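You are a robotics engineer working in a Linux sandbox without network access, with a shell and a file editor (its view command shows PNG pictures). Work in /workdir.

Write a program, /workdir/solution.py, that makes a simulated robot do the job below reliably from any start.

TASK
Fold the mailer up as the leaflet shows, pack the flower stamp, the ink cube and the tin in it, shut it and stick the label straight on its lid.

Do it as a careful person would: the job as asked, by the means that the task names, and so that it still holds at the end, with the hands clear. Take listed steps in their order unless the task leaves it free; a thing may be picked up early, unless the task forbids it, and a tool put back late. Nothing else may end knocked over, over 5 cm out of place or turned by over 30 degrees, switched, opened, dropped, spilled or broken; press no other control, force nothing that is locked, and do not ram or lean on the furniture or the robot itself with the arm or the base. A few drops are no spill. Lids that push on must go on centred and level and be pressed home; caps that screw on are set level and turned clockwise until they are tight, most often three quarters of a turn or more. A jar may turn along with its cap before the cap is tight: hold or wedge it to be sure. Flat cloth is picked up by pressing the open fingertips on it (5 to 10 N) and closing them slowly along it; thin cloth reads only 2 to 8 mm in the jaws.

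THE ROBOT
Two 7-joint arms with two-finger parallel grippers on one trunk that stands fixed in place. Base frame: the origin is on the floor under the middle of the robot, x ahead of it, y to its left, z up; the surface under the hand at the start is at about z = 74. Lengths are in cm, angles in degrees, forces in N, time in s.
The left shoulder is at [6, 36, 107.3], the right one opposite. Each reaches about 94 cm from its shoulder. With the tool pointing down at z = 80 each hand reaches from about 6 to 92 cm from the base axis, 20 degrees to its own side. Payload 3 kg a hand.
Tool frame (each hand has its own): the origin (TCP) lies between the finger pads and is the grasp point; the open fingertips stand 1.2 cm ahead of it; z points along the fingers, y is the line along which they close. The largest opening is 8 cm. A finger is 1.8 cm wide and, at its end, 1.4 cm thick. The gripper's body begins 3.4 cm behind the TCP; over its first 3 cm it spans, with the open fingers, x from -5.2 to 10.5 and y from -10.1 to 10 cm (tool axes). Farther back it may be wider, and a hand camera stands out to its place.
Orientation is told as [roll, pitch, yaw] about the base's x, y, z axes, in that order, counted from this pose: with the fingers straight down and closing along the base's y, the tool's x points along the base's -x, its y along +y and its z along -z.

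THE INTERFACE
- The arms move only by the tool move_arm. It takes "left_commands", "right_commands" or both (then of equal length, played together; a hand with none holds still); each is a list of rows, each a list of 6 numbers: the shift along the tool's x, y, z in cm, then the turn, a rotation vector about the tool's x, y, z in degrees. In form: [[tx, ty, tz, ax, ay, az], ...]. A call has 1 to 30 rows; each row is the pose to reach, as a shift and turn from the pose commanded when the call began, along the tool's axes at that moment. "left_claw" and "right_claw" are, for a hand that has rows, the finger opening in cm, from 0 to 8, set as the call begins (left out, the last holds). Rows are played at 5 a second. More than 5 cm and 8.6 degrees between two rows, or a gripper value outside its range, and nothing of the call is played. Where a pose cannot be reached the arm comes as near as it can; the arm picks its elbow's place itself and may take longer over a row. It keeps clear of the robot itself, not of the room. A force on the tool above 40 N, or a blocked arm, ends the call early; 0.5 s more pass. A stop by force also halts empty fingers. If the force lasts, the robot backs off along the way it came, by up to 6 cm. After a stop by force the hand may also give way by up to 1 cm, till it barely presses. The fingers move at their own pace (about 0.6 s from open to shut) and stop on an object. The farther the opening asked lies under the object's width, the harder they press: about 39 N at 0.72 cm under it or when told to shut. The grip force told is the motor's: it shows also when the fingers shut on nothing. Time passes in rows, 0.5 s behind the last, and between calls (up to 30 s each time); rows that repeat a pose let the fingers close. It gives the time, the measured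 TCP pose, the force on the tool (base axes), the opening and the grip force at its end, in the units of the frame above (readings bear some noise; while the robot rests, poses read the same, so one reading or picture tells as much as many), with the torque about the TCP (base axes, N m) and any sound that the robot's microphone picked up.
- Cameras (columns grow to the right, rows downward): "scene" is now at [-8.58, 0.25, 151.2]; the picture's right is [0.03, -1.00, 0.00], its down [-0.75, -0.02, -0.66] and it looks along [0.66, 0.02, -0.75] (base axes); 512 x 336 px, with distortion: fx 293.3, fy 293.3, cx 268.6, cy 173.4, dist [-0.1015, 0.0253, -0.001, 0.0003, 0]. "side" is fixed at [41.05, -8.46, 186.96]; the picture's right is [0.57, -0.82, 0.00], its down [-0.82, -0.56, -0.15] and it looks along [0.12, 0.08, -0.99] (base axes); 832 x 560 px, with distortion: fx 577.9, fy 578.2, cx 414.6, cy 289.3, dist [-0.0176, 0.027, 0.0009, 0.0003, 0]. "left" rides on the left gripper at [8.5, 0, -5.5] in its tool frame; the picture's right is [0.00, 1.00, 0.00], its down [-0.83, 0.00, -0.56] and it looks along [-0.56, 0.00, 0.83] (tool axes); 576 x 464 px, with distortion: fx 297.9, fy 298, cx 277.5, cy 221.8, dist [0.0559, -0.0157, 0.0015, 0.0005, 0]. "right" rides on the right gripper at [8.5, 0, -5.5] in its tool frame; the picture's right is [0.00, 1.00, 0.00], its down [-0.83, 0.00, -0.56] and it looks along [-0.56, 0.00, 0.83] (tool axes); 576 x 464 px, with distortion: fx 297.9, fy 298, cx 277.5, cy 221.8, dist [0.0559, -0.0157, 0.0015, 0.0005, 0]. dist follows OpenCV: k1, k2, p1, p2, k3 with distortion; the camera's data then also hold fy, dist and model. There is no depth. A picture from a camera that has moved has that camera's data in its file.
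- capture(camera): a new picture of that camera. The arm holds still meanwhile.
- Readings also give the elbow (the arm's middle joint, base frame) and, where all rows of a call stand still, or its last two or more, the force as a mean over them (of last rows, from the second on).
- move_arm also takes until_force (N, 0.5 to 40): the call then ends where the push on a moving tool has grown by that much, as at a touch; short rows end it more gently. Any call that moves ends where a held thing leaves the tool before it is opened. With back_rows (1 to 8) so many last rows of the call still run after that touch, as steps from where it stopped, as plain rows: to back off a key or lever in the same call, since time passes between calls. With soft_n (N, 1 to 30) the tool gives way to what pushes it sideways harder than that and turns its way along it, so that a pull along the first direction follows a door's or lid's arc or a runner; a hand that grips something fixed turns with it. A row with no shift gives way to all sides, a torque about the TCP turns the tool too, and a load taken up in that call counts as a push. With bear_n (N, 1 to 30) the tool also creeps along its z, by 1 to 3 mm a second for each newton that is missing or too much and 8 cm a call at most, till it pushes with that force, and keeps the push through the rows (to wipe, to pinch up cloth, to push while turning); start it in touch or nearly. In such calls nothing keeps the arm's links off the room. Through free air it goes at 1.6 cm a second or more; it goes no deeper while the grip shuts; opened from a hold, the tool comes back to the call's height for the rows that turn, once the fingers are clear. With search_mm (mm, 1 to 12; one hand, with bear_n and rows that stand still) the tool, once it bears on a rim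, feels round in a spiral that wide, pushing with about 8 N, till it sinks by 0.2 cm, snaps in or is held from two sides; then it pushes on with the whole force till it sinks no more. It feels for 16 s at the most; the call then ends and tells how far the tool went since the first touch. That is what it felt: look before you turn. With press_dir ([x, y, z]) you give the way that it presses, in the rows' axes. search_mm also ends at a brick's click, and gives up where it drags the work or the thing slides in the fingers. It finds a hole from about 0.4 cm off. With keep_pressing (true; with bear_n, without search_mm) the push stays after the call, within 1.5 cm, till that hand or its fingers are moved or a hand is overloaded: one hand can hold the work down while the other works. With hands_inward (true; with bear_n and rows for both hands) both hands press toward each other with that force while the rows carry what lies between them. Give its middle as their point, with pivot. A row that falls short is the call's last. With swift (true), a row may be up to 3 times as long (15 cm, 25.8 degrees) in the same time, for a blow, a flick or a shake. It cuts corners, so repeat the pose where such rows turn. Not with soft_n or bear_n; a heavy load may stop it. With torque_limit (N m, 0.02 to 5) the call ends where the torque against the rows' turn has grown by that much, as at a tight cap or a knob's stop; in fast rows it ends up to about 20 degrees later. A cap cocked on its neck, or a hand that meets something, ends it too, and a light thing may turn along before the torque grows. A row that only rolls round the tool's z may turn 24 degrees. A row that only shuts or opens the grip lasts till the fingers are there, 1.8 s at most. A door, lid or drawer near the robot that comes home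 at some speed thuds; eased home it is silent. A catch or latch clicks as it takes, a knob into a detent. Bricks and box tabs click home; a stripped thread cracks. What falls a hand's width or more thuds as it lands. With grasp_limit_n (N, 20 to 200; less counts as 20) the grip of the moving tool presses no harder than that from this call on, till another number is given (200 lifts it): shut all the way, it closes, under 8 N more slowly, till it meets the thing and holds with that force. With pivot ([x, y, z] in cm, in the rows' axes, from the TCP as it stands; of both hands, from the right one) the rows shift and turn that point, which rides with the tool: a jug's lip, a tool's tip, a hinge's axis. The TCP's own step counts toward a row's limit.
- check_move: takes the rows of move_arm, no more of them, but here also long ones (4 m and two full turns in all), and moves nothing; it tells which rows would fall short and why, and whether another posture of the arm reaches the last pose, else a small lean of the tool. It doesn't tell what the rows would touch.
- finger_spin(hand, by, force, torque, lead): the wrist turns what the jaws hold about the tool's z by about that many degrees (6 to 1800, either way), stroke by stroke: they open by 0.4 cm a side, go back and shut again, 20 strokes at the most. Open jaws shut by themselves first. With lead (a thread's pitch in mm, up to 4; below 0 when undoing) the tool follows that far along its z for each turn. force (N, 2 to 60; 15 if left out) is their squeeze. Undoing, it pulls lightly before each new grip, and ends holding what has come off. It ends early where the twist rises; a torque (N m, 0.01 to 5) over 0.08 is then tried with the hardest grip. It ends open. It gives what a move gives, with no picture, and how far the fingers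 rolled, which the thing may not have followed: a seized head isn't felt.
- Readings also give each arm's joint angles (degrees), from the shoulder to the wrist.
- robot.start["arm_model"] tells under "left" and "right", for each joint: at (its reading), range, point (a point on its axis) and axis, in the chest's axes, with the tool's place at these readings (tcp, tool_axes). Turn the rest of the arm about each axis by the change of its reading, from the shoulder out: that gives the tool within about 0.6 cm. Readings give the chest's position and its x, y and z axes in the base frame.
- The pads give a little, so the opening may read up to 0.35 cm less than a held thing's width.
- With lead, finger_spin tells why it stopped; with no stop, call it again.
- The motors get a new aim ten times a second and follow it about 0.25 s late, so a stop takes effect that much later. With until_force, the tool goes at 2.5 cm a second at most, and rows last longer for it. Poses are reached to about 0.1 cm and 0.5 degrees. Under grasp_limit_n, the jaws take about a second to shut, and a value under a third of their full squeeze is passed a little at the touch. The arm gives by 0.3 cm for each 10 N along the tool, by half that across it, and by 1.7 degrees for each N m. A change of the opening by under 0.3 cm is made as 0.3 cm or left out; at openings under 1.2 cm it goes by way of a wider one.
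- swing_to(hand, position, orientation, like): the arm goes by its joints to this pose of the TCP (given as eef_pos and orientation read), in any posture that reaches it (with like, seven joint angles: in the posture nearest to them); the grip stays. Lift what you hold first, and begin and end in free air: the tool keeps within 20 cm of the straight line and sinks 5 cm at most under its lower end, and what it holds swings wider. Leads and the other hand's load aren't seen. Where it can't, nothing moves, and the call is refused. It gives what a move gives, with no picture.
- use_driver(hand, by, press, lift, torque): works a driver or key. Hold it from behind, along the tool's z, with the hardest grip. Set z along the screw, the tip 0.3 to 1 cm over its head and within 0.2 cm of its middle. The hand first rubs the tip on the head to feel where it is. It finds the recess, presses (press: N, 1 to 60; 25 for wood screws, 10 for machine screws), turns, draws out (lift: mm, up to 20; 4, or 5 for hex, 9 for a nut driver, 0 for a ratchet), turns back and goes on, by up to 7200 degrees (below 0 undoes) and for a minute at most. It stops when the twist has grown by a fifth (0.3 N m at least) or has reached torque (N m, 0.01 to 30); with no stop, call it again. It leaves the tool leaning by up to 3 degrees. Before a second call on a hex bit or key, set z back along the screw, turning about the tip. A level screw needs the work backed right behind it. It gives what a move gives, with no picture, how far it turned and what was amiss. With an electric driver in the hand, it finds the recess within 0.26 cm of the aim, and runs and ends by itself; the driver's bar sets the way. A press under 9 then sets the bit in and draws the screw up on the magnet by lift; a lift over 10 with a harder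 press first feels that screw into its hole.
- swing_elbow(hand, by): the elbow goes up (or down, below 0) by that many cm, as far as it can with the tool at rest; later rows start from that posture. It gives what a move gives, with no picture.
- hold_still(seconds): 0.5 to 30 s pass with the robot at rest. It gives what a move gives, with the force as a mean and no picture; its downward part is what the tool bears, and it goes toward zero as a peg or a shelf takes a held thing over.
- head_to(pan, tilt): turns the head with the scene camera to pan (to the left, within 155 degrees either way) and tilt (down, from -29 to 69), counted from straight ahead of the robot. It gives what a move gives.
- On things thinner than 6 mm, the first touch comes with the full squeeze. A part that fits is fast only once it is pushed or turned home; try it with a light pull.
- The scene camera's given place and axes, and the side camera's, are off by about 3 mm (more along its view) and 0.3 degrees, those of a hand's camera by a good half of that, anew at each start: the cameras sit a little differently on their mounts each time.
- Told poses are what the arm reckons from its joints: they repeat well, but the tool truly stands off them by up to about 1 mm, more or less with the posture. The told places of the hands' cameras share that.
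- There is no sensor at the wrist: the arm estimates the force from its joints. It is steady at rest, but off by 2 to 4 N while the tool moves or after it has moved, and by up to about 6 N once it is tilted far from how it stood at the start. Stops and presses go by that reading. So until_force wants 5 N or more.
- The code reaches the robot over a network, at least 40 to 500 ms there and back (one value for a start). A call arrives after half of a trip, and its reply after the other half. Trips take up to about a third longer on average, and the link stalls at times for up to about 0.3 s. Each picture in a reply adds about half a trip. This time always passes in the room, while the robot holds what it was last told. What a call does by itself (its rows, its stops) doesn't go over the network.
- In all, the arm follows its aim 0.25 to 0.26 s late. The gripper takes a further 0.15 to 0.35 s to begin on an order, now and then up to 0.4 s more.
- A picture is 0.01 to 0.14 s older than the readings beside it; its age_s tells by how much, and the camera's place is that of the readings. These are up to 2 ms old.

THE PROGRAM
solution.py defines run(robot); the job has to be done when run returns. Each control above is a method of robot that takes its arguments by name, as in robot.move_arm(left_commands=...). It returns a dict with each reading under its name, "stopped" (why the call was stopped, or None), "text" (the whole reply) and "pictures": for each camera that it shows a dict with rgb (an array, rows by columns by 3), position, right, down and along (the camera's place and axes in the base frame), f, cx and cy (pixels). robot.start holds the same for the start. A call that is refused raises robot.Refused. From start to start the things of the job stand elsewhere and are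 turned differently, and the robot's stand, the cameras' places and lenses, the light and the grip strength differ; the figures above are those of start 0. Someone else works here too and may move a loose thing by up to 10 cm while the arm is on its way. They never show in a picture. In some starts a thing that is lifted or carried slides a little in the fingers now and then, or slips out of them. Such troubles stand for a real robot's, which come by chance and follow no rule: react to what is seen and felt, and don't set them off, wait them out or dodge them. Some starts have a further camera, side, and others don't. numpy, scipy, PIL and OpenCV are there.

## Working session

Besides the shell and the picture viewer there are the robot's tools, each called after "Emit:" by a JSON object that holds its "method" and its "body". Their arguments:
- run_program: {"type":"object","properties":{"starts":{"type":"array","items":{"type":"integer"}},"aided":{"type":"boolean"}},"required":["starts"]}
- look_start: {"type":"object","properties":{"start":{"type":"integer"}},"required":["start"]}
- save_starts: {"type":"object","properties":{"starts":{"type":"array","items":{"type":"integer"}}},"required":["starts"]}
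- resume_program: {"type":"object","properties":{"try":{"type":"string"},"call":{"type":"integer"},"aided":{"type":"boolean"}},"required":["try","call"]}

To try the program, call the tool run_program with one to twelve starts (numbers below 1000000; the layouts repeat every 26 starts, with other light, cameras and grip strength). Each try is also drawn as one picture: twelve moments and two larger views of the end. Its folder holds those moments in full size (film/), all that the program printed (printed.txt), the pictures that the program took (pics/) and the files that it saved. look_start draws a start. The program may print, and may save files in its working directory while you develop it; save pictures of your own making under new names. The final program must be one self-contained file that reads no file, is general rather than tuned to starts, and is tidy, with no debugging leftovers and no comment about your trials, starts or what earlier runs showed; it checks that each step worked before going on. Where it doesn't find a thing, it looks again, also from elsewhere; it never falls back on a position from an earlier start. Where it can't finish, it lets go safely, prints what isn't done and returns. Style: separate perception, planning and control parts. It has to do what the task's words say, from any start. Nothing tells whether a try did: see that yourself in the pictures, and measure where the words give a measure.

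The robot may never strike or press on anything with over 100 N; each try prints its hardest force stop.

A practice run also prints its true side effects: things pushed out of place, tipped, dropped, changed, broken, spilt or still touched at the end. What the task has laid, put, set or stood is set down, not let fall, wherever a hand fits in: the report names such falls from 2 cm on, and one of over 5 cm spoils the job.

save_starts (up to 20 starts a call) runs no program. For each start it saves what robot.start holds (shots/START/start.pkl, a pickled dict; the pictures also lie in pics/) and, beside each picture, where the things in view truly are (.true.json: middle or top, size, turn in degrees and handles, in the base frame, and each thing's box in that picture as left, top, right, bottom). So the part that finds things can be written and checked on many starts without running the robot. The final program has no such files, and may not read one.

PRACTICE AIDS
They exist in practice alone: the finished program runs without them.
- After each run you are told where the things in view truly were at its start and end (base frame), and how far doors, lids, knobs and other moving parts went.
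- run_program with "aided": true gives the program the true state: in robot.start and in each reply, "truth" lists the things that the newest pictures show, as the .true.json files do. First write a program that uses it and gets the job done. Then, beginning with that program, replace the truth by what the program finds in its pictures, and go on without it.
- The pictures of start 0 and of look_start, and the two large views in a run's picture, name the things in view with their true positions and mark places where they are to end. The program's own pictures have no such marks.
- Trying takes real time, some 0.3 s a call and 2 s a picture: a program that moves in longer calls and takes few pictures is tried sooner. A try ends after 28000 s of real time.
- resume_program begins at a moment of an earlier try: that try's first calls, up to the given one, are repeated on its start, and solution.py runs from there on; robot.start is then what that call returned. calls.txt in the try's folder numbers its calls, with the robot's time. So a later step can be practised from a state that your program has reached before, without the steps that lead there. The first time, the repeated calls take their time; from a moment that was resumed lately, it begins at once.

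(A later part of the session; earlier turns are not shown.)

Emit:
{"method": "run_program", "body": {"starts": [52,56,61,91,97,76], "aided": true}}

```text
start 52: the program ran to its end; ended at 738 s after 296 calls; force stops 0; side effects: none; picture: runs/067_start52/film.png
truly, at the start (base frame, cm): mailer middle [57.5, -1.6, 74.1], turned -125.0 degrees; flower stamp middle [47.2, 45.4, 75.8], turned 29.0 degrees; mailer inside top [57.8, -1.8, 74.2], turned -125.0 degrees; ink cube middle [50.7, 37.8, 75.8], turned 19.0 degrees; tin middle [54.1, 30.3, 75.7], turned 25.0 degrees; label middle [63.3, -33.8, 81.5], turned -69.0 degrees; mailer right lid wing middle [66.5, -20.1, 74.1], turned to 0.0 degrees (shut 90.0, open 0.0); label feeder middle [67.3, -32.3, 77.7], turned -69.0 degrees; mailer right back ear middle [58.5, -15.6, 74.1], turned to 0.0 degrees (shut 90.0, open 0.0); mailer lid middle [72.1, -11.8, 74.1], turned to 0.0 degrees (shut 90.0, open 0.0); mailer back wall middle [64.9, -6.7, 74.1], turned to -0.0 degrees (shut 90.0, open 0.0); mailer tuck flap middle [79.1, -16.6, 74.1], turned to -0.0 degrees (shut 90.0, open 0.0); mailer right outer wall middle [50.8, -11.2, 74.1], turned to -0.0 degrees (shut 90.0, open 0.0); mailer right wall top middle [48.9, -14.0, 74.1], turned to 0.0 degrees (shut 90.0, open 0.0); project board middle [50.7, 37.8, 74.4], turned 25.0 degrees; mailer right inner wall middle [47.1, -16.7, 74.1], turned to 0.0 degrees (shut 90.0, open 0.0)
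truly, at the end (base frame, cm): mailer middle [45.7, 4.2, 74.1], turned -90.0 degrees; flower stamp middle [43.1, 1.9, 75.1], turned 90.0 degrees; mailer inside top [46.1, 4.2, 74.2], turned -90.0 degrees; ink cube middle [43.0, 7.3, 75.1], turned 87.0 degrees; tin middle [47.0, 4.8, 75.0], turned 66.0 degrees; label middle [63.3, -33.8, 81.5], turned -69.0 degrees; mailer left lid wing middle [51.9, 14.2, 86.2], turned to -1.4 degrees (shut 90.0, open 0.0); mailer left wall top middle [45.7, 12.6, 80.3], turned to 95.3 degrees (shut 90.0, open 0.0); mailer left outer wall middle [45.7, 12.8, 77.2], turned to 89.6 degrees (shut 90.0, open 0.0); mailer left front ear middle [42.5, 12.6, 77.1], turned to 89.5 degrees (shut 90.0, open 0.0); mailer left inner wall middle [45.7, 12.3, 77.2], turned to 84.0 degrees (shut 90.0, open 0.0); mailer left back ear middle [49.0, 12.5, 77.1], turned to 89.5 degrees (shut 90.0, open 0.0); mailer tuck flap middle [52.1, 4.1, 94.5], turned to -0.1 degrees (shut 90.0, open 0.0); mailer lid middle [51.8, 4.1, 86.0], turned to -1.4 degrees (shut 90.0, open 0.0); project board middle [50.7, 37.8, 74.4], turned 25.0 degrees; mailer right lid wing middle [49.4, -3.3, 86.3], turned to 98.5 degrees (shut 90.0, open 0.0)
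truly, parts that move: mailer right lid wing turns from 90 (shut) to 0 (open) degrees: 0 at the start, -1.3 to 167.1 on the way, 98.5 at the end; mailer right back ear turns from 90 (shut) to 0 (open) degrees: 0 at the start, -9.1 to 157.3 on the way, 89.5 at the end; mailer lid turns from 90 (shut) to 0 (open) degrees: 0 at the start, -6.4 to 2.4 on the way, -1.4 at the end; mailer back wall turns from 90 (shut) to 0 (open) degrees: -0 at the start, -0 to 144.9 on the way, 89.3 at the end; mailer tuck flap turns from 90 (shut) to 0 (open) degrees: -0 at the start, -0.1 to 0.1 on the way, -0.1 at the end; mailer right outer wall turns from 90 (shut) to 0 (open) degrees: -0 at the start, -5.4 to 90.5 on the way, 89.6 at the end; mailer right wall top turns from 90 (shut) to 0 (open) degrees: 0 at the start, -3.3 to 89.2 on the way, 87.9 at the end; mailer right inner wall turns from 90 (shut) to 0 (open) degrees: 0 at the start, 0 to 143 on the way, 91.3 at the end

start 56: the program ran to its end; ended at 1041 s after 415 calls; force stops 0; side effects: none; picture: runs/067_start56/film.png
truly, at the start (base frame, cm): mailer middle [54.6, -9.7, 74.1], turned -95.0 degrees; flower stamp middle [54.9, 19.7, 75.8], turned 156.0 degrees; mailer inside top [55.0, -9.8, 74.2], turned -95.0 degrees; ink cube middle [58.8, 27.0, 75.8], turned 146.0 degrees; tin middle [62.7, 34.3, 75.7], turned 152.0 degrees; label middle [62.4, -38.6, 81.5], turned -98.0 degrees; mailer right back ear middle [62.4, -21.4, 74.1], turned to 0.0 degrees (shut 90.0, open 0.0); mailer right lid wing middle [71.6, -21.3, 74.1], turned to 0.0 degrees (shut 90.0, open 0.0); mailer right outer wall middle [53.6, -21.4, 74.1], turned to -0.0 degrees (shut 90.0, open 0.0); mailer right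 wall top middle [53.3, -24.7, 74.1], turned to 0.0 degrees (shut 90.0, open 0.0); label feeder middle [66.6, -39.2, 77.7], turned -98.0 degrees; mailer right inner wall middle [53.0, -28.0, 74.1], turned to 0.0 degrees (shut 90.0, open 0.0); mailer back wall middle [63.5, -10.5, 74.1], turned to -0.0 degrees (shut 90.0, open 0.0); mailer lid middle [72.3, -11.3, 74.1], turned to -0.0 degrees (shut 90.0, open 0.0); mailer left inner wall middle [56.1, 8.5, 74.1], turned to 0.0 degrees (shut 90.0, open 0.0); project board middle [58.8, 27.0, 74.4], turned 152.0 degrees
truly, at the end (base frame, cm): mailer middle [47.5, 0.9, 74.1], turned -96.0 degrees; flower stamp middle [45.2, -1.0, 75.1], turned -96.0 degrees; mailer inside top [47.9, 0.9, 74.2], turned -96.0 degrees; ink cube middle [45.7, 4.4, 75.1], turned 174.0 degrees; tin middle [49.4, 1.5, 75.0], turned -174.0 degrees; label middle [47.6, -0.9, 80.2], turned -96.0 degrees; mailer lid middle [47.5, 0.9, 80.1], turned to 91.5 degrees (shut 90.0, open 0.0); mailer right wall top middle [46.6, -7.4, 80.3], turned to 94.9 degrees (shut 90.0, open 0.0); mailer right lid wing middle [46.7, -6.4, 77.8], turned to 98.4 degrees (shut 90.0, open 0.0); mailer back wall middle [53.3, 0.3, 77.2], turned to 90.6 degrees (shut 90.0, open 0.0); mailer left wall top middle [48.3, 9.3, 80.3], turned to 91.8 degrees (shut 90.0, open 0.0); mailer right inner wall middle [46.7, -7.1, 77.2], turned to 84.4 degrees (shut 90.0, open 0.0); mailer right outer wall middle [46.6, -7.6, 77.2], turned to 89.6 degrees (shut 90.0, open 0.0); mailer tuck flap middle [41.9, 1.5, 77.1], turned to 88.1 degrees (shut 90.0, open 0.0); mailer front wall middle [41.6, 1.5, 77.2], turned to 89.4 degrees (shut 90.0, open 0.0); mailer right front ear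 middle [43.4, -7.1, 77.1], turned to 89.5 degrees (shut 90.0, open 0.0)
truly, parts that move: mailer right back ear turns from 90 (shut) to 0 (open) degrees: 0 at the start, -19.5 to 155.9 on the way, 89.5 at the end; mailer right lid wing turns from 90 (shut) to 0 (open) degrees: 0 at the start, -1.3 to 167.7 on the way, 98.4 at the end; mailer right outer wall turns from 90 (shut) to 0 (open) degrees: -0 at the start, -2.1 to 90.5 on the way, 89.6 at the end; mailer right wall top turns from 90 (shut) to 0 (open) degrees: 0 at the start, -3.5 to 96.1 on the way, 94.9 at the end; mailer right inner wall turns from 90 (shut) to 0 (open) degrees: 0 at the start, 0 to 137.4 on the way, 84.4 at the end; mailer back wall turns from 90 (shut) to 0 (open) degrees: -0 at the start, -0 to 149.1 on the way, 90.6 at the end; mailer lid turns from 90 (shut) to 0 (open) degrees: -0 at the start, -6 to 91.5 on the way, 91.5 at the end; mailer left inner wall turns from 90 (shut) to 0 (open) degrees: 0 at the start, -0.8 to 142.5 on the way, 87.4 at the end

start 61: the program ran to its end; ended at 602 s after 277 calls; force stops 1, the hardest at 40 N; side effects: none; picture: runs/067_start61/film.png
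truly, at the start (base frame, cm): mailer middle [43.2, 7.6, 74.1], turned -64.0 degrees; flower stamp middle [51.9, 34.4, 75.9], turned -73.0 degrees; mailer inside top [43.6, 7.8, 74.2], turned -64.0 degrees; ink cube middle [43.8, 32.5, 75.9], turned -83.0 degrees; tin middle [35.7, 30.6, 75.9], turned -77.0 degrees; label middle [52.8, -28.7, 81.5], turned -84.0 degrees; project board middle [43.8, 32.5, 74.6], turned -77.0 degrees; mailer left back ear middle [46.3, 21.3, 74.1], turned to 0.0 degrees (shut 90.0, open 0.0); mailer left lid wing middle [54.9, 24.5, 74.1], turned to 0.0 degrees (shut 90.0, open 0.0); mailer left inner wall middle [35.2, 24.1, 74.1], turned to -0.0 degrees (shut 90.0, open 0.0); mailer left wall top middle [36.7, 21.1, 74.1], turned to -0.1 degrees (shut 90.0, open 0.0); mailer left outer wall middle [38.1, 18.1, 74.1], turned to 0.0 degrees (shut 90.0, open 0.0); mailer right back ear middle [55.9, 1.6, 74.1], turned to -0.0 degrees (shut 90.0, open 0.0); mailer right outer wall middle [48.4, -2.9, 74.1], turned to -0.0 degrees (shut 90.0, open 0.0); mailer right wall top middle [49.8, -5.9, 74.1], turned to 0.0 degrees (shut 90.0, open 0.0); mailer right inner wall middle [51.3, -8.8, 74.1], turned to 0.0 degrees (shut 90.0, open 0.0)
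truly, at the end (base frame, cm): mailer middle [45.3, 11.3, 74.1], turned -89.0 degrees; flower stamp middle [52.0, 38.2, 75.8], turned -72.0 degrees; mailer inside top [45.7, 11.3, 74.2], turned -89.0 degrees; ink cube middle [41.0, 35.6, 75.8], turned -85.0 degrees; tin middle [35.8, 34.4, 75.7], turned -76.0 degrees; label middle [52.8, -28.7, 81.5], turned -84.0 degrees; project board middle [43.9, 36.3, 74.4], turned -76.0 degrees; mailer left lid wing middle [51.2, 21.6, 86.2], turned to -0.0 degrees (shut 90.0, open 0.0); mailer left wall top middle [45.1, 19.7, 80.3], turned to 95.8 degrees (shut 90.0, open 0.0); mailer left back ear middle [48.4, 19.8, 77.1], turned to 89.5 degrees (shut 90.0, open 0.0); mailer right lid wing middle [51.7, 1.4, 86.2], turned to -1.2 degrees (shut 90.0, open 0.0); mailer left outer wall middle [45.1, 19.9, 77.2], turned to 89.6 degrees (shut 90.0, open 0.0); mailer left inner wall middle [45.1, 19.4, 77.2], turned to 83.5 degrees (shut 90.0, open 0.0); label feeder middle [57.0, -28.2, 77.7], turned -84.0 degrees; mailer left front ear middle [41.8, 19.6, 77.1], turned to 89.5 degrees (shut 90.0, open 0.0); mailer right wall top middle [45.5, 2.9, 80.3], turned to 88.7 degrees (shut 90.0, open 0.0)
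truly, parts that move: mailer left back ear turns from 90 (shut) to 0 (open) degrees: 0 at the start, -10.1 to 151.1 on the way, 89.5 at the end; mailer left lid wing turns from 90 (shut) to 0 (open) degrees: 0 at the start, 0 to 1.9 on the way, -0 at the end; mailer left inner wall turns from 90 (shut) to 0 (open) degrees: -0 at the start, -0 to 136.2 on the way, 83.5 at the end; mailer left wall top turns from 90 (shut) to 0 (open) degrees: -0.1 at the start, -3.5 to 96.8 on the way, 95.8 at the end; mailer left outer wall turns from 90 (shut) to 0 (open) degrees: 0 at the start, -0.9 to 90.5 on the way, 89.6 at the end; mailer right back ear turns from 90 (shut) to 0 (open) degrees: -0 at the start, -10.1 to 156.1 on the way, 89.5 at the end; mailer right outer wall turns from 90 (shut) to 0 (open) degrees: -0 at the start, -1.2 to 90.5 on the way, 89.6 at the end; mailer right wall top turns from 90 (shut) to 0 (open) degrees: 0 at the start, -3.1 to 89.9 on the way, 88.7 at the end

start 91: the program ran to its end; ended at 441 s after 183 calls; force stops 1, the hardest at 40 N; side effects: kit box left roll is still touched; picture: runs/067_start91/film.png
truly, at the start (base frame, cm): mailer middle [44.7, 11.9, 74.1], turned -105.0 degrees; flower stamp middle [37.9, 44.6, 75.8], turned 81.0 degrees; mailer inside top [45.1, 11.8, 74.2], turned -105.0 degrees; ink cube middle [46.0, 42.7, 75.8], turned 71.0 degrees; tin middle [54.1, 40.8, 75.7], turned 77.0 degrees; label middle [54.0, -21.4, 81.5], turned -111.0 degrees; project board middle [46.0, 42.7, 74.4], turned 77.0 degrees; mailer right lid wing middle [59.4, -2.5, 74.1], turned to 0.0 degrees (shut 90.0, open 0.0); mailer lid middle [61.9, 7.3, 74.1], turned to 0.0 degrees (shut 90.0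, open 0.0); mailer right back ear middle [50.3, -0.9, 74.1], turned to 0.0 degrees (shut 90.0, open 0.0); mailer back wall middle [53.4, 9.6, 74.1], turned to -0.0 degrees (shut 90.0, open 0.0); mailer tuck flap middle [70.1, 5.0, 74.1], turned to -0.0 degrees (shut 90.0, open 0.0); mailer left inner wall middle [49.5, 29.6, 74.1], turned to 0.0 degrees (shut 90.0, open 0.0); label feeder middle [58.0, -22.9, 77.7], turned -111.0 degrees; mailer left wall top middle [48.7, 26.4, 74.1], turned to 0.0 degrees (shut 90.0, open 0.0); mailer right outer wall middle [41.7, 0.6, 74.1], turned to -0.0 degrees (shut 90.0, open 0.0)
truly, at the end (base frame, cm): mailer middle [39.5, 8.5, 74.1], turned -95.0 degrees; flower stamp middle [37.9, 44.6, 75.8], turned 81.0 degrees; mailer inside top [39.9, 8.5, 74.2], turned -95.0 degrees; ink cube middle [46.0, 42.7, 75.8], turned 71.0 degrees; tin middle [54.1, 40.8, 75.7], turned 77.0 degrees; label middle [54.0, -21.4, 81.5], turned -111.0 degrees; mailer left wall top middle [40.3, 16.8, 80.3], turned to 96.1 degrees (shut 90.0, open 0.0); mailer left front ear middle [36.9, 17.2, 77.2], turned to 89.8 degrees (shut 90.0, open 0.0); mailer left outer wall middle [40.3, 17.1, 77.2], turned to 90.2 degrees (shut 90.0, open 0.0); mailer left inner wall middle [40.3, 16.6, 77.2], turned to 84.3 degrees (shut 90.0, open 0.0); mailer left back ear middle [43.7, 16.5, 77.2], turned to 89.8 degrees (shut 90.0, open 0.0); mailer front wall middle [33.5, 9.1, 77.2], turned to 87.4 degrees (shut 90.0, open 0.0); mailer left lid wing middle [47.0, 18.0, 86.2], turned to 1.3 degrees (shut 90.0, open 0.0); mailer back wall middle [45.5, 8.0, 77.2], turned to 87.1 degrees (shut 90.0, open 0.0); mailer lid middle [46.1, 7.9, 86.0], turned to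 -1.5 degrees (shut 90.0, open 0.0); mailer right back ear middle [42.1, -0.1, 77.2], turned to 90.9 degrees (shut 90.0, open 0.0)
truly, parts that move: mailer right lid wing turns from 90 (shut) to 0 (open) degrees: 0 at the start, 0 to 0.1 on the way, 0.1 at the end; mailer lid turns from 90 (shut) to 0 (open) degrees: 0 at the start, -4.3 to 2.3 on the way, -1.5 at the end; mailer right back ear turns from 90 (shut) to 0 (open) degrees: 0 at the start, -12 to 155.2 on the way, 90.9 at the end; mailer back wall turns from 90 (shut) to 0 (open) degrees: -0 at the start, -0 to 146.3 on the way, 87.1 at the end; mailer tuck flap turns from 90 (shut) to 0 (open) degrees: -0 at the start, -0 to 0.1 on the way, 0.1 at the end; mailer left inner wall turns from 90 (shut) to 0 (open) degrees: 0 at the start, 0 to 139.2 on the way, 84.3 at the end; mailer left wall top turns from 90 (shut) to 0 (open) degrees: 0 at the start, -2.7 to 96.1 on the way, 96.1 at the end; mailer right outer wall turns from 90 (shut) to 0 (open) degrees: -0 at the start, -3.3 to 0.4 on the way, 0 at the end

start 97: the program ran to its end; ended at 277 s after 115 calls; force stops 1, the hardest at 40 N; side effects: kit box right inner is still touched; picture: runs/067_start97/film.png
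truly, at the start (base frame, cm): mailer middle [41.1, -3.2, 74.1], turned -81.0 degrees; flower stamp middle [47.4, 25.3, 75.8], turned -105.0 degrees; mailer inside top [41.5, -3.2, 74.2], turned -81.0 degrees; ink cube middle [39.5, 27.9, 75.8], turned -115.0 degrees; tin middle [31.6, 30.6, 75.7], turned -109.0 degrees; label middle [44.8, -35.8, 81.5], turned -74.0 degrees; label feeder middle [48.9, -34.6, 77.7], turned -74.0 degrees; mailer right back ear middle [51.5, -12.6, 74.1], turned to 0.0 degrees (shut 90.0, open 0.0); mailer right lid wing middle [60.4, -10.3, 74.1], turned to 0.0 degrees (shut 90.0, open 0.0); mailer right inner wall middle [44.0, -21.3, 74.1], turned to 0.0 degrees (shut 90.0, open 0.0); project board middle [39.5, 27.9, 74.4], turned -109.0 degrees; mailer right wall top middle [43.5, -18.1, 74.1], turned to 0.0 degrees (shut 90.0, open 0.0); mailer right outer wall middle [42.9, -14.8, 74.1], turned to -0.0 degrees (shut 90.0, open 0.0); mailer left inner wall middle [38.2, 14.9, 74.1], turned to 0.0 degrees (shut 90.0, open 0.0); mailer back wall middle [49.9, -1.8, 74.1], turned to -0.0 degrees (shut 90.0, open 0.0); mailer lid middle [58.6, -0.4, 74.1], turned to -0.0 degrees (shut 90.0, open 0.0)
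truly, at the end (base frame, cm): mailer middle [42.4, -1.3, 74.1], turned -89.0 degrees; flower stamp middle [48.6, 28.3, 75.8], turned -104.0 degrees; mailer inside top [42.8, -1.3, 74.2], turned -89.0 degrees; ink cube middle [40.7, 31.0, 75.8], turned -114.0 degrees; tin middle [32.9, 33.6, 75.7], turned -109.0 degrees; label middle [44.8, -35.8, 81.5], turned -74.0 degrees; mailer right wall top middle [42.5, -16.3, 74.1], turned to -1.0 degrees (shut 90.0, open 0.0); mailer right inner wall middle [42.5, -19.6, 74.1], turned to 1.1 degrees (shut 90.0, open 0.0); mailer right outer wall middle [42.5, -13.0, 74.1], turned to -0.0 degrees (shut 90.0, open 0.0); mailer right front ear middle [36.3, -12.3, 77.0], turned to -0.9 degrees (shut 90.0, open 0.0); mailer right back ear middle [49.4, -12.2, 76.8], turned to -1.0 degrees (shut 90.0, open 0.0); mailer right lid wing middle [52.6, -11.3, 85.4], turned to 0.0 degrees (shut 90.0, open 0.0); mailer front wall middle [36.3, -1.3, 77.1], turned to 85.0 degrees (shut 90.0, open 0.0); mailer back wall middle [49.3, -1.2, 77.0], turned to 69.2 degrees (shut 90.0, open 0.0); label feeder middle [48.9, -34.6, 77.7], turned -74.0 degrees; project board middle [40.7, 31.0, 74.4], turned -108.0 degrees
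truly, parts that move: mailer right back ear turns from 90 (shut) to 0 (open) degrees: 0 at the start, -9.2 to 0.2 on the way, -1 at the end; mailer right lid wing turns from 90 (shut) to 0 (open) degrees: 0 at the start, 0 to 0.1 on the way, 0 at the end; mailer right inner wall turns from 90 (shut) to 0 (open) degrees: 0 at the start, 0 to 1.1 on the way, 1.1 at the end; mailer right wall top turns from 90 (shut) to 0 (open) degrees: 0 at the start, -1 to 0 on the way, -1 at the end; mailer right outer wall turns from 90 (shut) to 0 (open) degrees: -0 at the start, -0 to 0.5 on the way, -0 at the end; mailer left inner wall turns from 90 (shut) to 0 (open) degrees: 0 at the start, 0 to 0.7 on the way, 0.6 at the end; mailer back wall turns from 90 (shut) to 0 (open) degrees: -0 at the start, -0 to 144.9 on the way, 69.2 at the end; mailer lid turns from 90 (shut) to 0 (open) degrees: -0 at the start, -1 to 2.2 on the way, 0.1 at the end

start 76: the program ran to its end; ended at 881 s after 409 calls; force stops 0; side effects: none; picture: runs/067_start76/film.png
truly, at the start (base frame, cm): mailer middle [54.4, -13.2, 74.1], turned -32.0 degrees; flower stamp middle [43.8, 13.9, 75.8], turned -175.0 degrees; mailer inside top [54.6, -12.8, 74.2], turned -32.0 degrees; ink cube middle [43.7, 22.2, 75.8], turned 175.0 degrees; tin middle [43.5, 30.5, 75.7], turned -179.0 degrees; label middle [57.7, -40.4, 81.5], turned -120.0 degrees; mailer right front ear middle [59.0, -26.4, 74.1], turned to -0.0 degrees (shut 90.0, open 0.0); mailer right outer wall middle [64.3, -19.4, 74.1], turned to -0.0 degrees (shut 90.0, open 0.0); label feeder middle [61.4, -42.5, 77.7], turned -120.0 degrees; mailer front wall middle [49.7, -20.7, 74.1], turned to 0.0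 degrees (shut 90.0, open 0.0); mailer right wall top middle [67.1, -21.2, 74.1], turned to 0.0 degrees (shut 90.0, open 0.0); mailer right inner wall middle [69.9, -22.9, 74.1], turned to 0.0 degrees (shut 90.0, open 0.0); project board middle [43.7, 22.2, 74.4], turned -179.0 degrees; mailer right back ear middle [68.4, -11.6, 74.1], turned to 0.0 degrees (shut 90.0, open 0.0); mailer back wall middle [59.2, -5.6, 74.1], turned to -0.0 degrees (shut 90.0, open 0.0); mailer left lid wing middle [55.5, 7.4, 74.1], turned to 0.0 degrees (shut 90.0, open 0.0)
truly, at the end (base frame, cm): mailer middle [47.1, -0.1, 74.1], turned -93.0 degrees; flower stamp middle [44.5, -2.2, 75.1], turned -92.0 degrees; mailer inside top [47.5, -0.1, 74.2], turned -93.0 degrees; ink cube middle [44.8, 3.2, 75.1], turned 176.0 degrees; tin middle [48.5, 0.6, 75.0], turned -141.0 degrees; label middle [47.0, -1.8, 80.2], turned -92.0 degrees; mailer lid middle [47.1, -0.1, 80.1], turned to 91.5 degrees (shut 90.0, open 0.0); mailer right wall top middle [46.7, -8.5, 80.3], turned to 88.4 degrees (shut 90.0, open 0.0); mailer right lid wing middle [46.7, -7.5, 77.8], turned to 98.5 degrees (shut 90.0, open 0.0); mailer left wall top middle [47.4, 8.3, 80.3], turned to 88.0 degrees (shut 90.0, open 0.0); mailer back wall middle [52.9, -0.4, 77.2], turned to 90.6 degrees (shut 90.0, open 0.0); mailer right inner wall middle [46.7, -8.2, 77.3], turned to 90.9 degrees (shut 90.0, open 0.0); mailer right outer wall middle [46.7, -8.7, 77.2], turned to 89.6 degrees (shut 90.0, open 0.0); mailer right back ear middle [49.9, -8.6, 77.0], turned to 89.5 degrees (shut 90.0, open 0.0); mailer tuck flap middle [41.4, 0.1, 77.1], turned to 88.1 degrees (shut 90.0, open 0.0); mailer front wall middle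 [41.2, 0.1, 77.2], turned to 89.4 degrees (shut 90.0, open 0.0)
truly, parts that move: mailer right front ear turns from 90 (shut) to 0 (open) degrees: -0 at the start, -6.4 to 158.7 on the way, 89.5 at the end; mailer right outer wall turns from 90 (shut) to 0 (open) degrees: -0 at the start, -1.7 to 90.4 on the way, 89.6 at the end; mailer front wall turns from 90 (shut) to 0 (open) degrees: 0 at the start, 0 to 143.8 on the way, 89.4 at the end; mailer right wall top turns from 90 (shut) to 0 (open) degrees: 0 at the start, -3.4 to 89.7 on the way, 88.4 at the end; mailer right inner wall turns from 90 (shut) to 0 (open) degrees: 0 at the start, 0 to 142.9 on the way, 90.9 at the end; mailer right back ear turns from 90 (shut) to 0 (open) degrees: 0 at the start, -12.7 to 155.5 on the way, 89.5 at the end; mailer back wall turns from 90 (shut) to 0 (open) degrees: -0 at the start, -0.1 to 146.5 on the way, 90.6 at the end; mailer left lid wing turns from 90 (shut) to 0 (open) degrees: 0 at the start, -1.5 to 163.1 on the way, 95.5 at the end
```

```bash
cd /workdir; for s in 52 61 91 97; do echo "== $s"; grep -E "RETRY|TROUBLE|SLIPPED|BAD LOOK|label at|efused" runs/067_start$s/log.txt | cut -c1-200; W=175 ./T 67 $s 25; done
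```

```text
== 52
   TROUBLE ['persist', '<lambda>', 'sweep_wing', 'leave_wall', 'go', 'go', 'move', '<run_path>.Trouble: a move was cut short'] [[-35, 13, 41, 130, -162, -32, 96], [8, -9, 6, 147, 1, 41, 12]]
   TROUBLE ['persist', '<lambda>', 'sweep_wing', 'leave_wall', 'go', 'go', 'move', '<run_path>.Trouble: a move was cut short', 'draw_back', 'let_go', 'lift_off', 'shift', 'go', 'move', '<run_path>.Tro
--- 67/52
652 opened:tin[-26.2 8.4 1.7]/0/114 ink[-3.1 -2.8 1.1]/0/-180 flo[2.2 -2.9 1.1]/0/-180 None | l p=[-3.12 -2.59 3.24] F=[-0.5 -0.2 1. ] w=4.3
657 to tin:tin[-26.2 8.4 1.7]/0/114 ink[-3.1 -2.8 1.1]/0/-180 flo[2.2 -2.9 1.1]/0/-180 None 
 elbow l 66 55.0 55 [-0.03 0.01 0.03]
 see 25 tin (array([0.1, -0.2]), np.float64(-25.0)) 
664 hover:tin[-26.2 8.4 1.7]/0/114 ink[-3.1 -2.8 1.1]/0/-180 flo[2.2 -2.9 1.1]/0/-180 None | l p=[-25.9 8.46 5.73] F=[-0. -0.8 2.1] w=6.99
 see 26 tin (array([0.3, -0. ]), np.float64(-25.0)) 
670 gripped:tin[-26.3 8.5 1.8]/0/114 ink[-3.1 -2.8 1.1]/0/-180 flo[2.2 -2.9 1.1]/0/-180 None | l p=[-26.07 8.73 2.76] F=[0.6 -0.9 1. ] w=4.26
672 beside:tin[-25.6 -3.8 4.7]/1/154 ink[-3.1 -2.8 1.1]/0/-180 flo[2.2 -2.9 1.1]/0/-180 None | l p=[-25.51 -3.47 5.75] F=[0.6 0.9 1.6] w=4.26
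 mismatch [0.046]
 look 27 err [0.1 0.21] -0.1 B=90/89
682 opened:tin[-0.8 1.1 1. ]/0/156 ink[-3.2 -3. 1.1]/0/177 flo[2.2 -2.8 1.1]/0/-180 None | l p=[-0.77 1.14 3.48] F=[0.3 -1. 1.5] w=5.27
 mismatch [0.055]
 look 28 err [0.11 0.21] -0.2 B=90/89
== move_box('right',job.room.plac call 281
== fold_wing('right') call 281
701 wall held: (45.8,4.1,0.1 -89 0) F=90 B=90 Lo=90 Lt=96 Li=84 Lfe=90 Lbe=90 Rt=88 | l p=[-8.38 -3.88 7.83] F=[-1.6 1.1 19.6] w=0.0
701 to wing: (45.8,4.1,0.1 -89 0) F=90 B=90 Lo=90 Lt=96 Li=84 Lfe=90 Lbe=90 Rt=88 | r p=[29.09 1.52 21.97] F=[-0.5 -0.3 0. ] w=3.04 H=20
 swung 707.4 r None [14 -9 0 147 0 41 13] [12 -9 2 147 0 42 13]
725 wing 155: (45.7,4.0,0.1 -90 0) F=90 lid=-5 Lo=90 Lt=96 Li=84 Lfe=90 Lbe=90 Rt=88 Rw=167 | r p=[4.58 4.16 13.38] F=[-1.1 0.6 0.6] w=0.0 H=21
 >> 735.4 c294 ['left hand out of reach, approached as far as the arm can: row 6 (row 6: joint 5, 6 at its end (1 is at the shoulder); short by 3.5 cm and 7.0 degrees)']
 TROUBLE ['persist', '<lambda>', 'sweep_wing', 'leave_wall', 'go', 'go', 'move', '<run_path>.Trouble: a move was cut short'] [[-35, 13, 41, 130, -162, -32, 96], [8, -9, 6, 147
 >> 736.5 c295 ['left hand out of reach, approached as far as the arm can: row 1 (row 1: joint 5, 6 at its end (1 is at the shoulder); short by 2.6 cm and 0.0 degrees)']
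 >> 737.6 c296 ['left hand out of reach, approached as far as the arm can: row 1 (row 1: joint 5, 6 at its end (1 is at the shoulder); short by 3.2 cm and 6.0 degrees)']
 TROUBLE ['persist', '<lambda>', 'sweep_wing', 'leave_wall', 'go', 'go', 'move', '<run_path>.Trouble: a move was cut short', 'draw_back', 'let_go', 'lift_off', 'shift', 'go', 
== end call 296
== 61
   TROUBLE ['run', '<module>', 'pack', 'pack_item', '<run_path>.Trouble: the flower stamp could not be packed'] [[-83, 27, 75, 142, -44, 39, 46], [-69, 59, 98, 138, -63, 73, 65]]
--- 67/61
 see 21 flower stamp (array([-0.1, 0. ]), np.float64(0.0)) 
565 hover:tin[-23.3 -9.3 1.7]/0/13 ink[-24.4 -4.1 1.8]/0/4 flo[-26.7 7. 1.8]/0/17 None | l p=[-26.81 6.86 5.82] F=[2.8 -2.9 -2.8] w=7.62
 see 22 flower stamp None {'name': 'flower stamp', 'centre': [52.0, 38.2, 75.8], 'size': [5.0, 3.2, 1.8], 'yaw': -72.0, 'tilt': 0, 'foot_top_z': [74.9, 76.7]}
566 to flower stamp:tin[-23.3 -9.3 1.7]/0/13 ink[-24.4 -4.1 1.8]/0/4 flo[-26.7 7. 1.8]/0/17 None 
 see 23 flower stamp (array([-0.1, 0.1]), np.float64(0.0)) 
572 hover:tin[-23.3 -9.3 1.7]/0/13 ink[-24.4 -4.1 1.8]/0/4 flo[-26.7 7. 1.8]/0/17 None | l p=[-26.87 6.86 5.83] F=[2.6 -2.4 -2.6] w=7.62
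 see 24 flower stamp None {'name': 'flower stamp', 'centre': [52.0, 38.2, 75.8], 'size': [5.0, 3.2, 1.8], 'yaw': -72.0, 'tilt': 0, 'foot_top_z': [74.9, 76.7]}
573 to flower stamp:tin[-23.3 -9.3 1.7]/0/13 ink[-24.4 -4.1 1.8]/0/4 flo[-26.7 7. 1.8]/0/17 None 
 see 25 flower stamp (array([-0.1, 0. ]), np.float64(0.0)) 
579 hover:tin[-23.3 -9.3 1.7]/0/13 ink[-24.4 -4.1 1.8]/0/4 flo[-26.7 7. 1.8]/0/17 None | l p=[-26.72 6.87 5.93] F=[3.1 -1.1 -2.8] w=7.62
 see 26 flower stamp None {'name': 'flower stamp', 'centre': [52.0, 38.2, 75.8], 'size': [5.0, 3.2, 1.8], 'yaw': -72.0, 'tilt': 0, 'foot_top_z': [74.9, 76.7]}
580 to flower stamp:tin[-23.3 -9.3 1.7]/0/13 ink[-24.4 -4.1 1.8]/0/4 flo[-26.7 7. 1.8]/0/17 None 
 see 27 flower stamp (array([-0.2, 0.1]), np.float64(0.0)) 
586 hover:tin[-23.3 -9.3 1.7]/0/13 ink[-24.4 -4.1 1.8]/0/4 flo[-26.7 7. 1.8]/0/17 None | l p=[-26.9 6.75 5.9 ] F=[3.5 -1.2 -1.1] w=7.62
 see 28 flower stamp None {'name': 'flower stamp', 'centre': [52.0, 38.2, 75.8], 'size': [5.0, 3.2, 1.8], 'yaw': -72.0, 'tilt': 0, 'foot_top_z': [74.9, 76.7]}
588 to flower stamp:tin[-23.3 -9.3 1.7]/0/13 ink[-24.4 -4.1 1.8]/0/4 flo[-26.7 7. 1.8]/0/17 None 
 see 29 flower stamp (array([-0.1, 0. ]), np.float64(0.0)) 
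594 hover:tin[-23.3 -9.3 1.7]/0/13 ink[-24.4 -4.1 1.8]/0/4 flo[-26.7 7. 1.8]/0/17 None | l p=[-26.72 6.89 5.87] F=[2.6 -2.8 -0.1] w=7.62
 see 30 flower stamp None {'name': 'flower stamp', 'centre': [52.0, 38.2, 75.8], 'size': [5.0, 3.2, 1.8], 'yaw': -72.0, 'tilt': 0, 'foot_top_z': [74.9, 76.7]}
595 to flower stamp:tin[-23.3 -9.3 1.7]/0/13 ink[-24.4 -4.1 1.8]/0/4 flo[-26.7 7. 1.8]/0/17 None 
 see 31 flower stamp (array([-0.1, 0.1]), np.float64(0.0)) 
601 hover:tin[-23.3 -9.3 1.7]/0/13 ink[-24.4 -4.1 1.8]/0/4 flo[-26.7 7. 1.8]/0/17 None | l p=[-26.86 6.84 5.82] F=[1.2 -3.4 -1.9] w=7.62
 see 32 flower stamp None {'name': 'flower stamp', 'centre': [52.0, 38.2, 75.8], 'size': [5.0, 3.2, 1.8], 'yaw': -72.0, 'tilt': 0, 'foot_top_z': [74.9, 76.7]}
 TROUBLE ['run', '<module>', 'pack', 'pack_item', '<run_path>.Trouble: the flower stamp could not be packed'] [[-83, 27, 75, 142, -44, 39, 46], [-69, 59, 98, 138, -63, 73, 65]
== end call 277
== 91
   TROUBLE ['persist', '<lambda>', 'crease_ears', 'from_aside', 'go', 'go', 'move', '<run_path>.Trouble: a move was cut short'] [[-108, -7, 135, 159, 105, 36, -154], [-101, 0, 110, 148, -133, -32, 118
   TROUBLE ['persist', '<lambda>', 'crease_ears', 'from_aside', 'go', 'go', 'move', '<run_path>.Trouble: a move was cut short', 'draw_back', 'let_go', 'lift_off', 'shift', 'go', 'move', '<run_path>.Tr
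--- 67/91
 >> 372.3 c152 ['stopped in row 8 (left hand): the held thing left the tool; ']
375 rocked 6: f~85 b~85 (43.5,6.6,0.1 -88 0) Lo=90 Lt=87 Li=93 Lfe=90 Lbe=90 | l p=[-8.28 -0.95 2.95] F=[1.3 -2.5 9.1] w=0.9 H=20
 >> 376.8 c154 ['heard: click, click']
377 rocked -6: f~86 b~87 (43.5,6.6,0.2 -88 1) Lo=90 Lt=88 Li=93 Lfe=90 Lbe=90 Ro=-3 | l p=[-8.15 -0.92 2.95] F=[-7.2 -0.5 11.8] w=0.99 H=20
380 squeezed: f~85 b~87 (43.5,6.6,0.1 -88 0) Lo=90 Lt=89 Li=92 Lfe=90 Lbe=90 | l p=[-8.24 -0.92 2.94] F=[-7.9 -2.1 11.6] w=0.62 H=20
386 released: (43.5,6.6,0.1 -88 0) F=87 B=87 | l p=[-28.69 5.43 21.93] F=[-0.5 0.5 0.5] w=3.02 H=20
 mismatch [0.023]
 look 15 err [-0.03 0.16] -0.3 B=88/87
== move_box('left',job.room.place call 161
395 wall taken: (43.5,6.5,0.1 -89 0) F=87 B=87 Lo=90 Lt=88 Li=93 Lfe=90 Lbe=90 | l p=[-8.27 -1.02 5.84] F=[-1.2 -1. 1.3] w=0.6
401 slid: b~88 (39.3,8.4,0.1 -96 0) Lo=90 Lt=86 Lbe=90 | l p=[-29.7 5.52 22.08] F=[0.8 0.2 1.1] w=4.01
 mismatch [0.025]
 look 16 err [-0.05 0.09] -0.3 B=88/87
== fold_side('right') call 168
 elbow l 76 60.0 61 [0.15 -0.06 -0.03]
414 wall held: (39.3,8.4,0.1 -96 0) F=87 B=87 Lo=90 Lt=91 Li=90 Lfe=90 Lbe=90 | l p=[-8.27 -3.76 7.9 ] F=[0.8 -4.2 21.4] w=0.0
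419 at back ear: b~88 (39.3,8.4,0.1 -96 0) F=87 Lo=90 Lt=94 Li=86 Lfe=90 Lbe=90 | r p=[13.85 4.7 3.15] F=[0.3 -1.4 2.2] w=5.97 H=20
430 deep back ear: (39.5,8.5,0.1 -95 0) F=87 B=86 lid=-3 Lo=90 Lt=94 Li=86 Lfe=90 Lbe=90 Rbe=154 | r p=[2.24 2.21 4.09] F=[0.8 -2.6 -0.6] w=5.97 H=22
433 back ear back: f~86 (39.5,8.5,0.1 -95 0) Lo=90 Lt=95 Li=85 Lfe=90 Lbe=90 Rbe=91 | r p=[10.14 -0.19 4.07] F=[-0.9 -1.8 0.2] w=5.97 H=20
 >> 438.7 c181 ['right hand out of reach, approached as far as the arm can: row 5 (row 5: joint 6, 7 at its end (1 is at the shoulder); short by 1.1 cm and 6.0 degrees)']
 TROUBLE ['persist', '<lambda>', 'crease_ears', 'from_aside', 'go', 'go', 'move', '<run_path>.Trouble: a move was cut short'] [[-108, -7, 135, 159, 105, 36, -154], [-101, 0, 1
 >> 439.5 c182 ['right hand out of reach, approached as far as the arm can: row 1 (row 1: joint 6, 7 at its end (1 is at the shoulder); short by 3.0 cm and 0.0 degrees)']
 >> 440.5 c183 ['right hand out of reach, approached as far as the arm can: row 1 (row 1: joint 6, 7 at its end (1 is at the shoulder); short by 3.1 cm and 6.0 degrees)']
 TROUBLE ['persist', '<lambda>', 'crease_ears', 'from_aside', 'go', 'go', 'move', '<run_path>.Trouble: a move was cut short', 'draw_back', 'let_go', 'lift_off', 'shift', 'go',
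== end call 183
== 97
   TROUBLE ['persist', '<lambda>', 'crease_ears', 'from_aside', 'go', 'go', 'move', '<run_path>.Trouble: a move was cut short'] [[-71, 20, 72, 140, -163, -32, 118], [-61, 64, 62, 146, -94, 42, -12]]
   TROUBLE ['persist', '<lambda>', 'crease_ears', 'from_aside', 'go', 'go', 'move', '<run_path>.Trouble: a move was cut short', 'draw_back', 'let_go', 'lift_off', 'shift', 'go', 'move', '<run_path>.Tr
--- 67/97
 look 13 err [-0.13 0.12] -0.6 B=56/50 F=39/87
== stand_walls call 75
 elbow l 36 60.0 59 [-0.08 0.01 0.01]
186 to deep front: (42.4,-1.3,0.1 -89 0) F=42 B=51
 off r c85 [-0.19 0.02 0.24] 0.4 [-36 51 63 145 -87 34 9]
203 deep front: b~51 (42.5,-1.3,0.1 -89 0) F=145 Lfe=-8 Rfe=-8 | r p=[4.18 -7.23 4.33] F=[0.4 -2.2 2.6] w=7.9 H=21
 mismatch [0.041, 0.041]
 look 14 err [-0.13 0.13] -0.3 B=56/51 F=85/85
208 to deep back: (42.5,-1.3,0.1 -89 0) F=85 B=51
219 B88: f~85 (42.5,-1.3,0.1 -89 0) B=84 | r p=[2.97 7.81 5.6 ] F=[-1.6 1.6 -1.5] w=0.0 H=20
228 deep back: (42.4,-1.3,0.1 -89 0) F=85 B=145 lid=2 Lbe=-9 Rbe=-9 | r p=[2.93 2.32 4.33] F=[2.3 5.5 2.7] w=0.0 H=20
238 away: b~83 (42.4,-1.3,0.1 -89 0) 
 mismatch [0.052, 0.052]
 look 15 err [-0.08 -0.02] -0.4 B=78/145
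== fold_side('left') call 100
 elbow r 46 60.0 60 [0. -0.05 -0.01]
255 at back ear: f~81 b~83 (42.4,-1.3,0.1 -89 0) | l p=[-13.82 4.61 3.16] F=[1.5 -0.1 0.5] w=6.03 H=21
267 deep back ear: (42.4,-1.3,0.1 -89 0) F=85 B=69 Lbe=149 | l p=[-2.2 2.11 4.19] F=[-0.4 -2.2 -0.1] w=6.03 H=20
269 back ear back: f~81 b~70 (42.4,-1.3,0.1 -89 0) Lbe=88 | l p=[-10.16 -0.26 4.13] F=[2.5 -1. 0.7] w=6.03 H=20
 >> 274.8 c113 ['left hand out of reach, approached as far as the arm can: row 3 (row 3: joint 5, 6, 7 at its end (1 is at the shoulder); short by 0.5 cm and 4.0 degrees)']
 TROUBLE ['persist', '<lambda>', 'crease_ears', 'from_aside', 'go', 'go', 'move', '<run_path>.Trouble: a move was cut short'] [[-71, 20, 72, 140, -163, -32, 118], [-61, 64, 62
 >> 275.6 c114 ['left hand out of reach, approached as far as the arm can: row 1 (row 1: joint 5, 6, 7 at its end (1 is at the shoulder); short by 2.8 cm and 0.0 degrees)']
 >> 276.6 c115 ['left hand out of reach, approached as far as the arm can: row 1 (row 1: joint 5, 6, 7 at its end (1 is at the shoulder); short by 2.5 cm and 6.0 degrees)']
 TROUBLE ['persist', '<lambda>', 'crease_ears', 'from_aside', 'go', 'go', 'move', '<run_path>.Trouble: a move was cut short', 'draw_back', 'let_go', 'lift_off', 'shift', 'go',
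== end call 115
```

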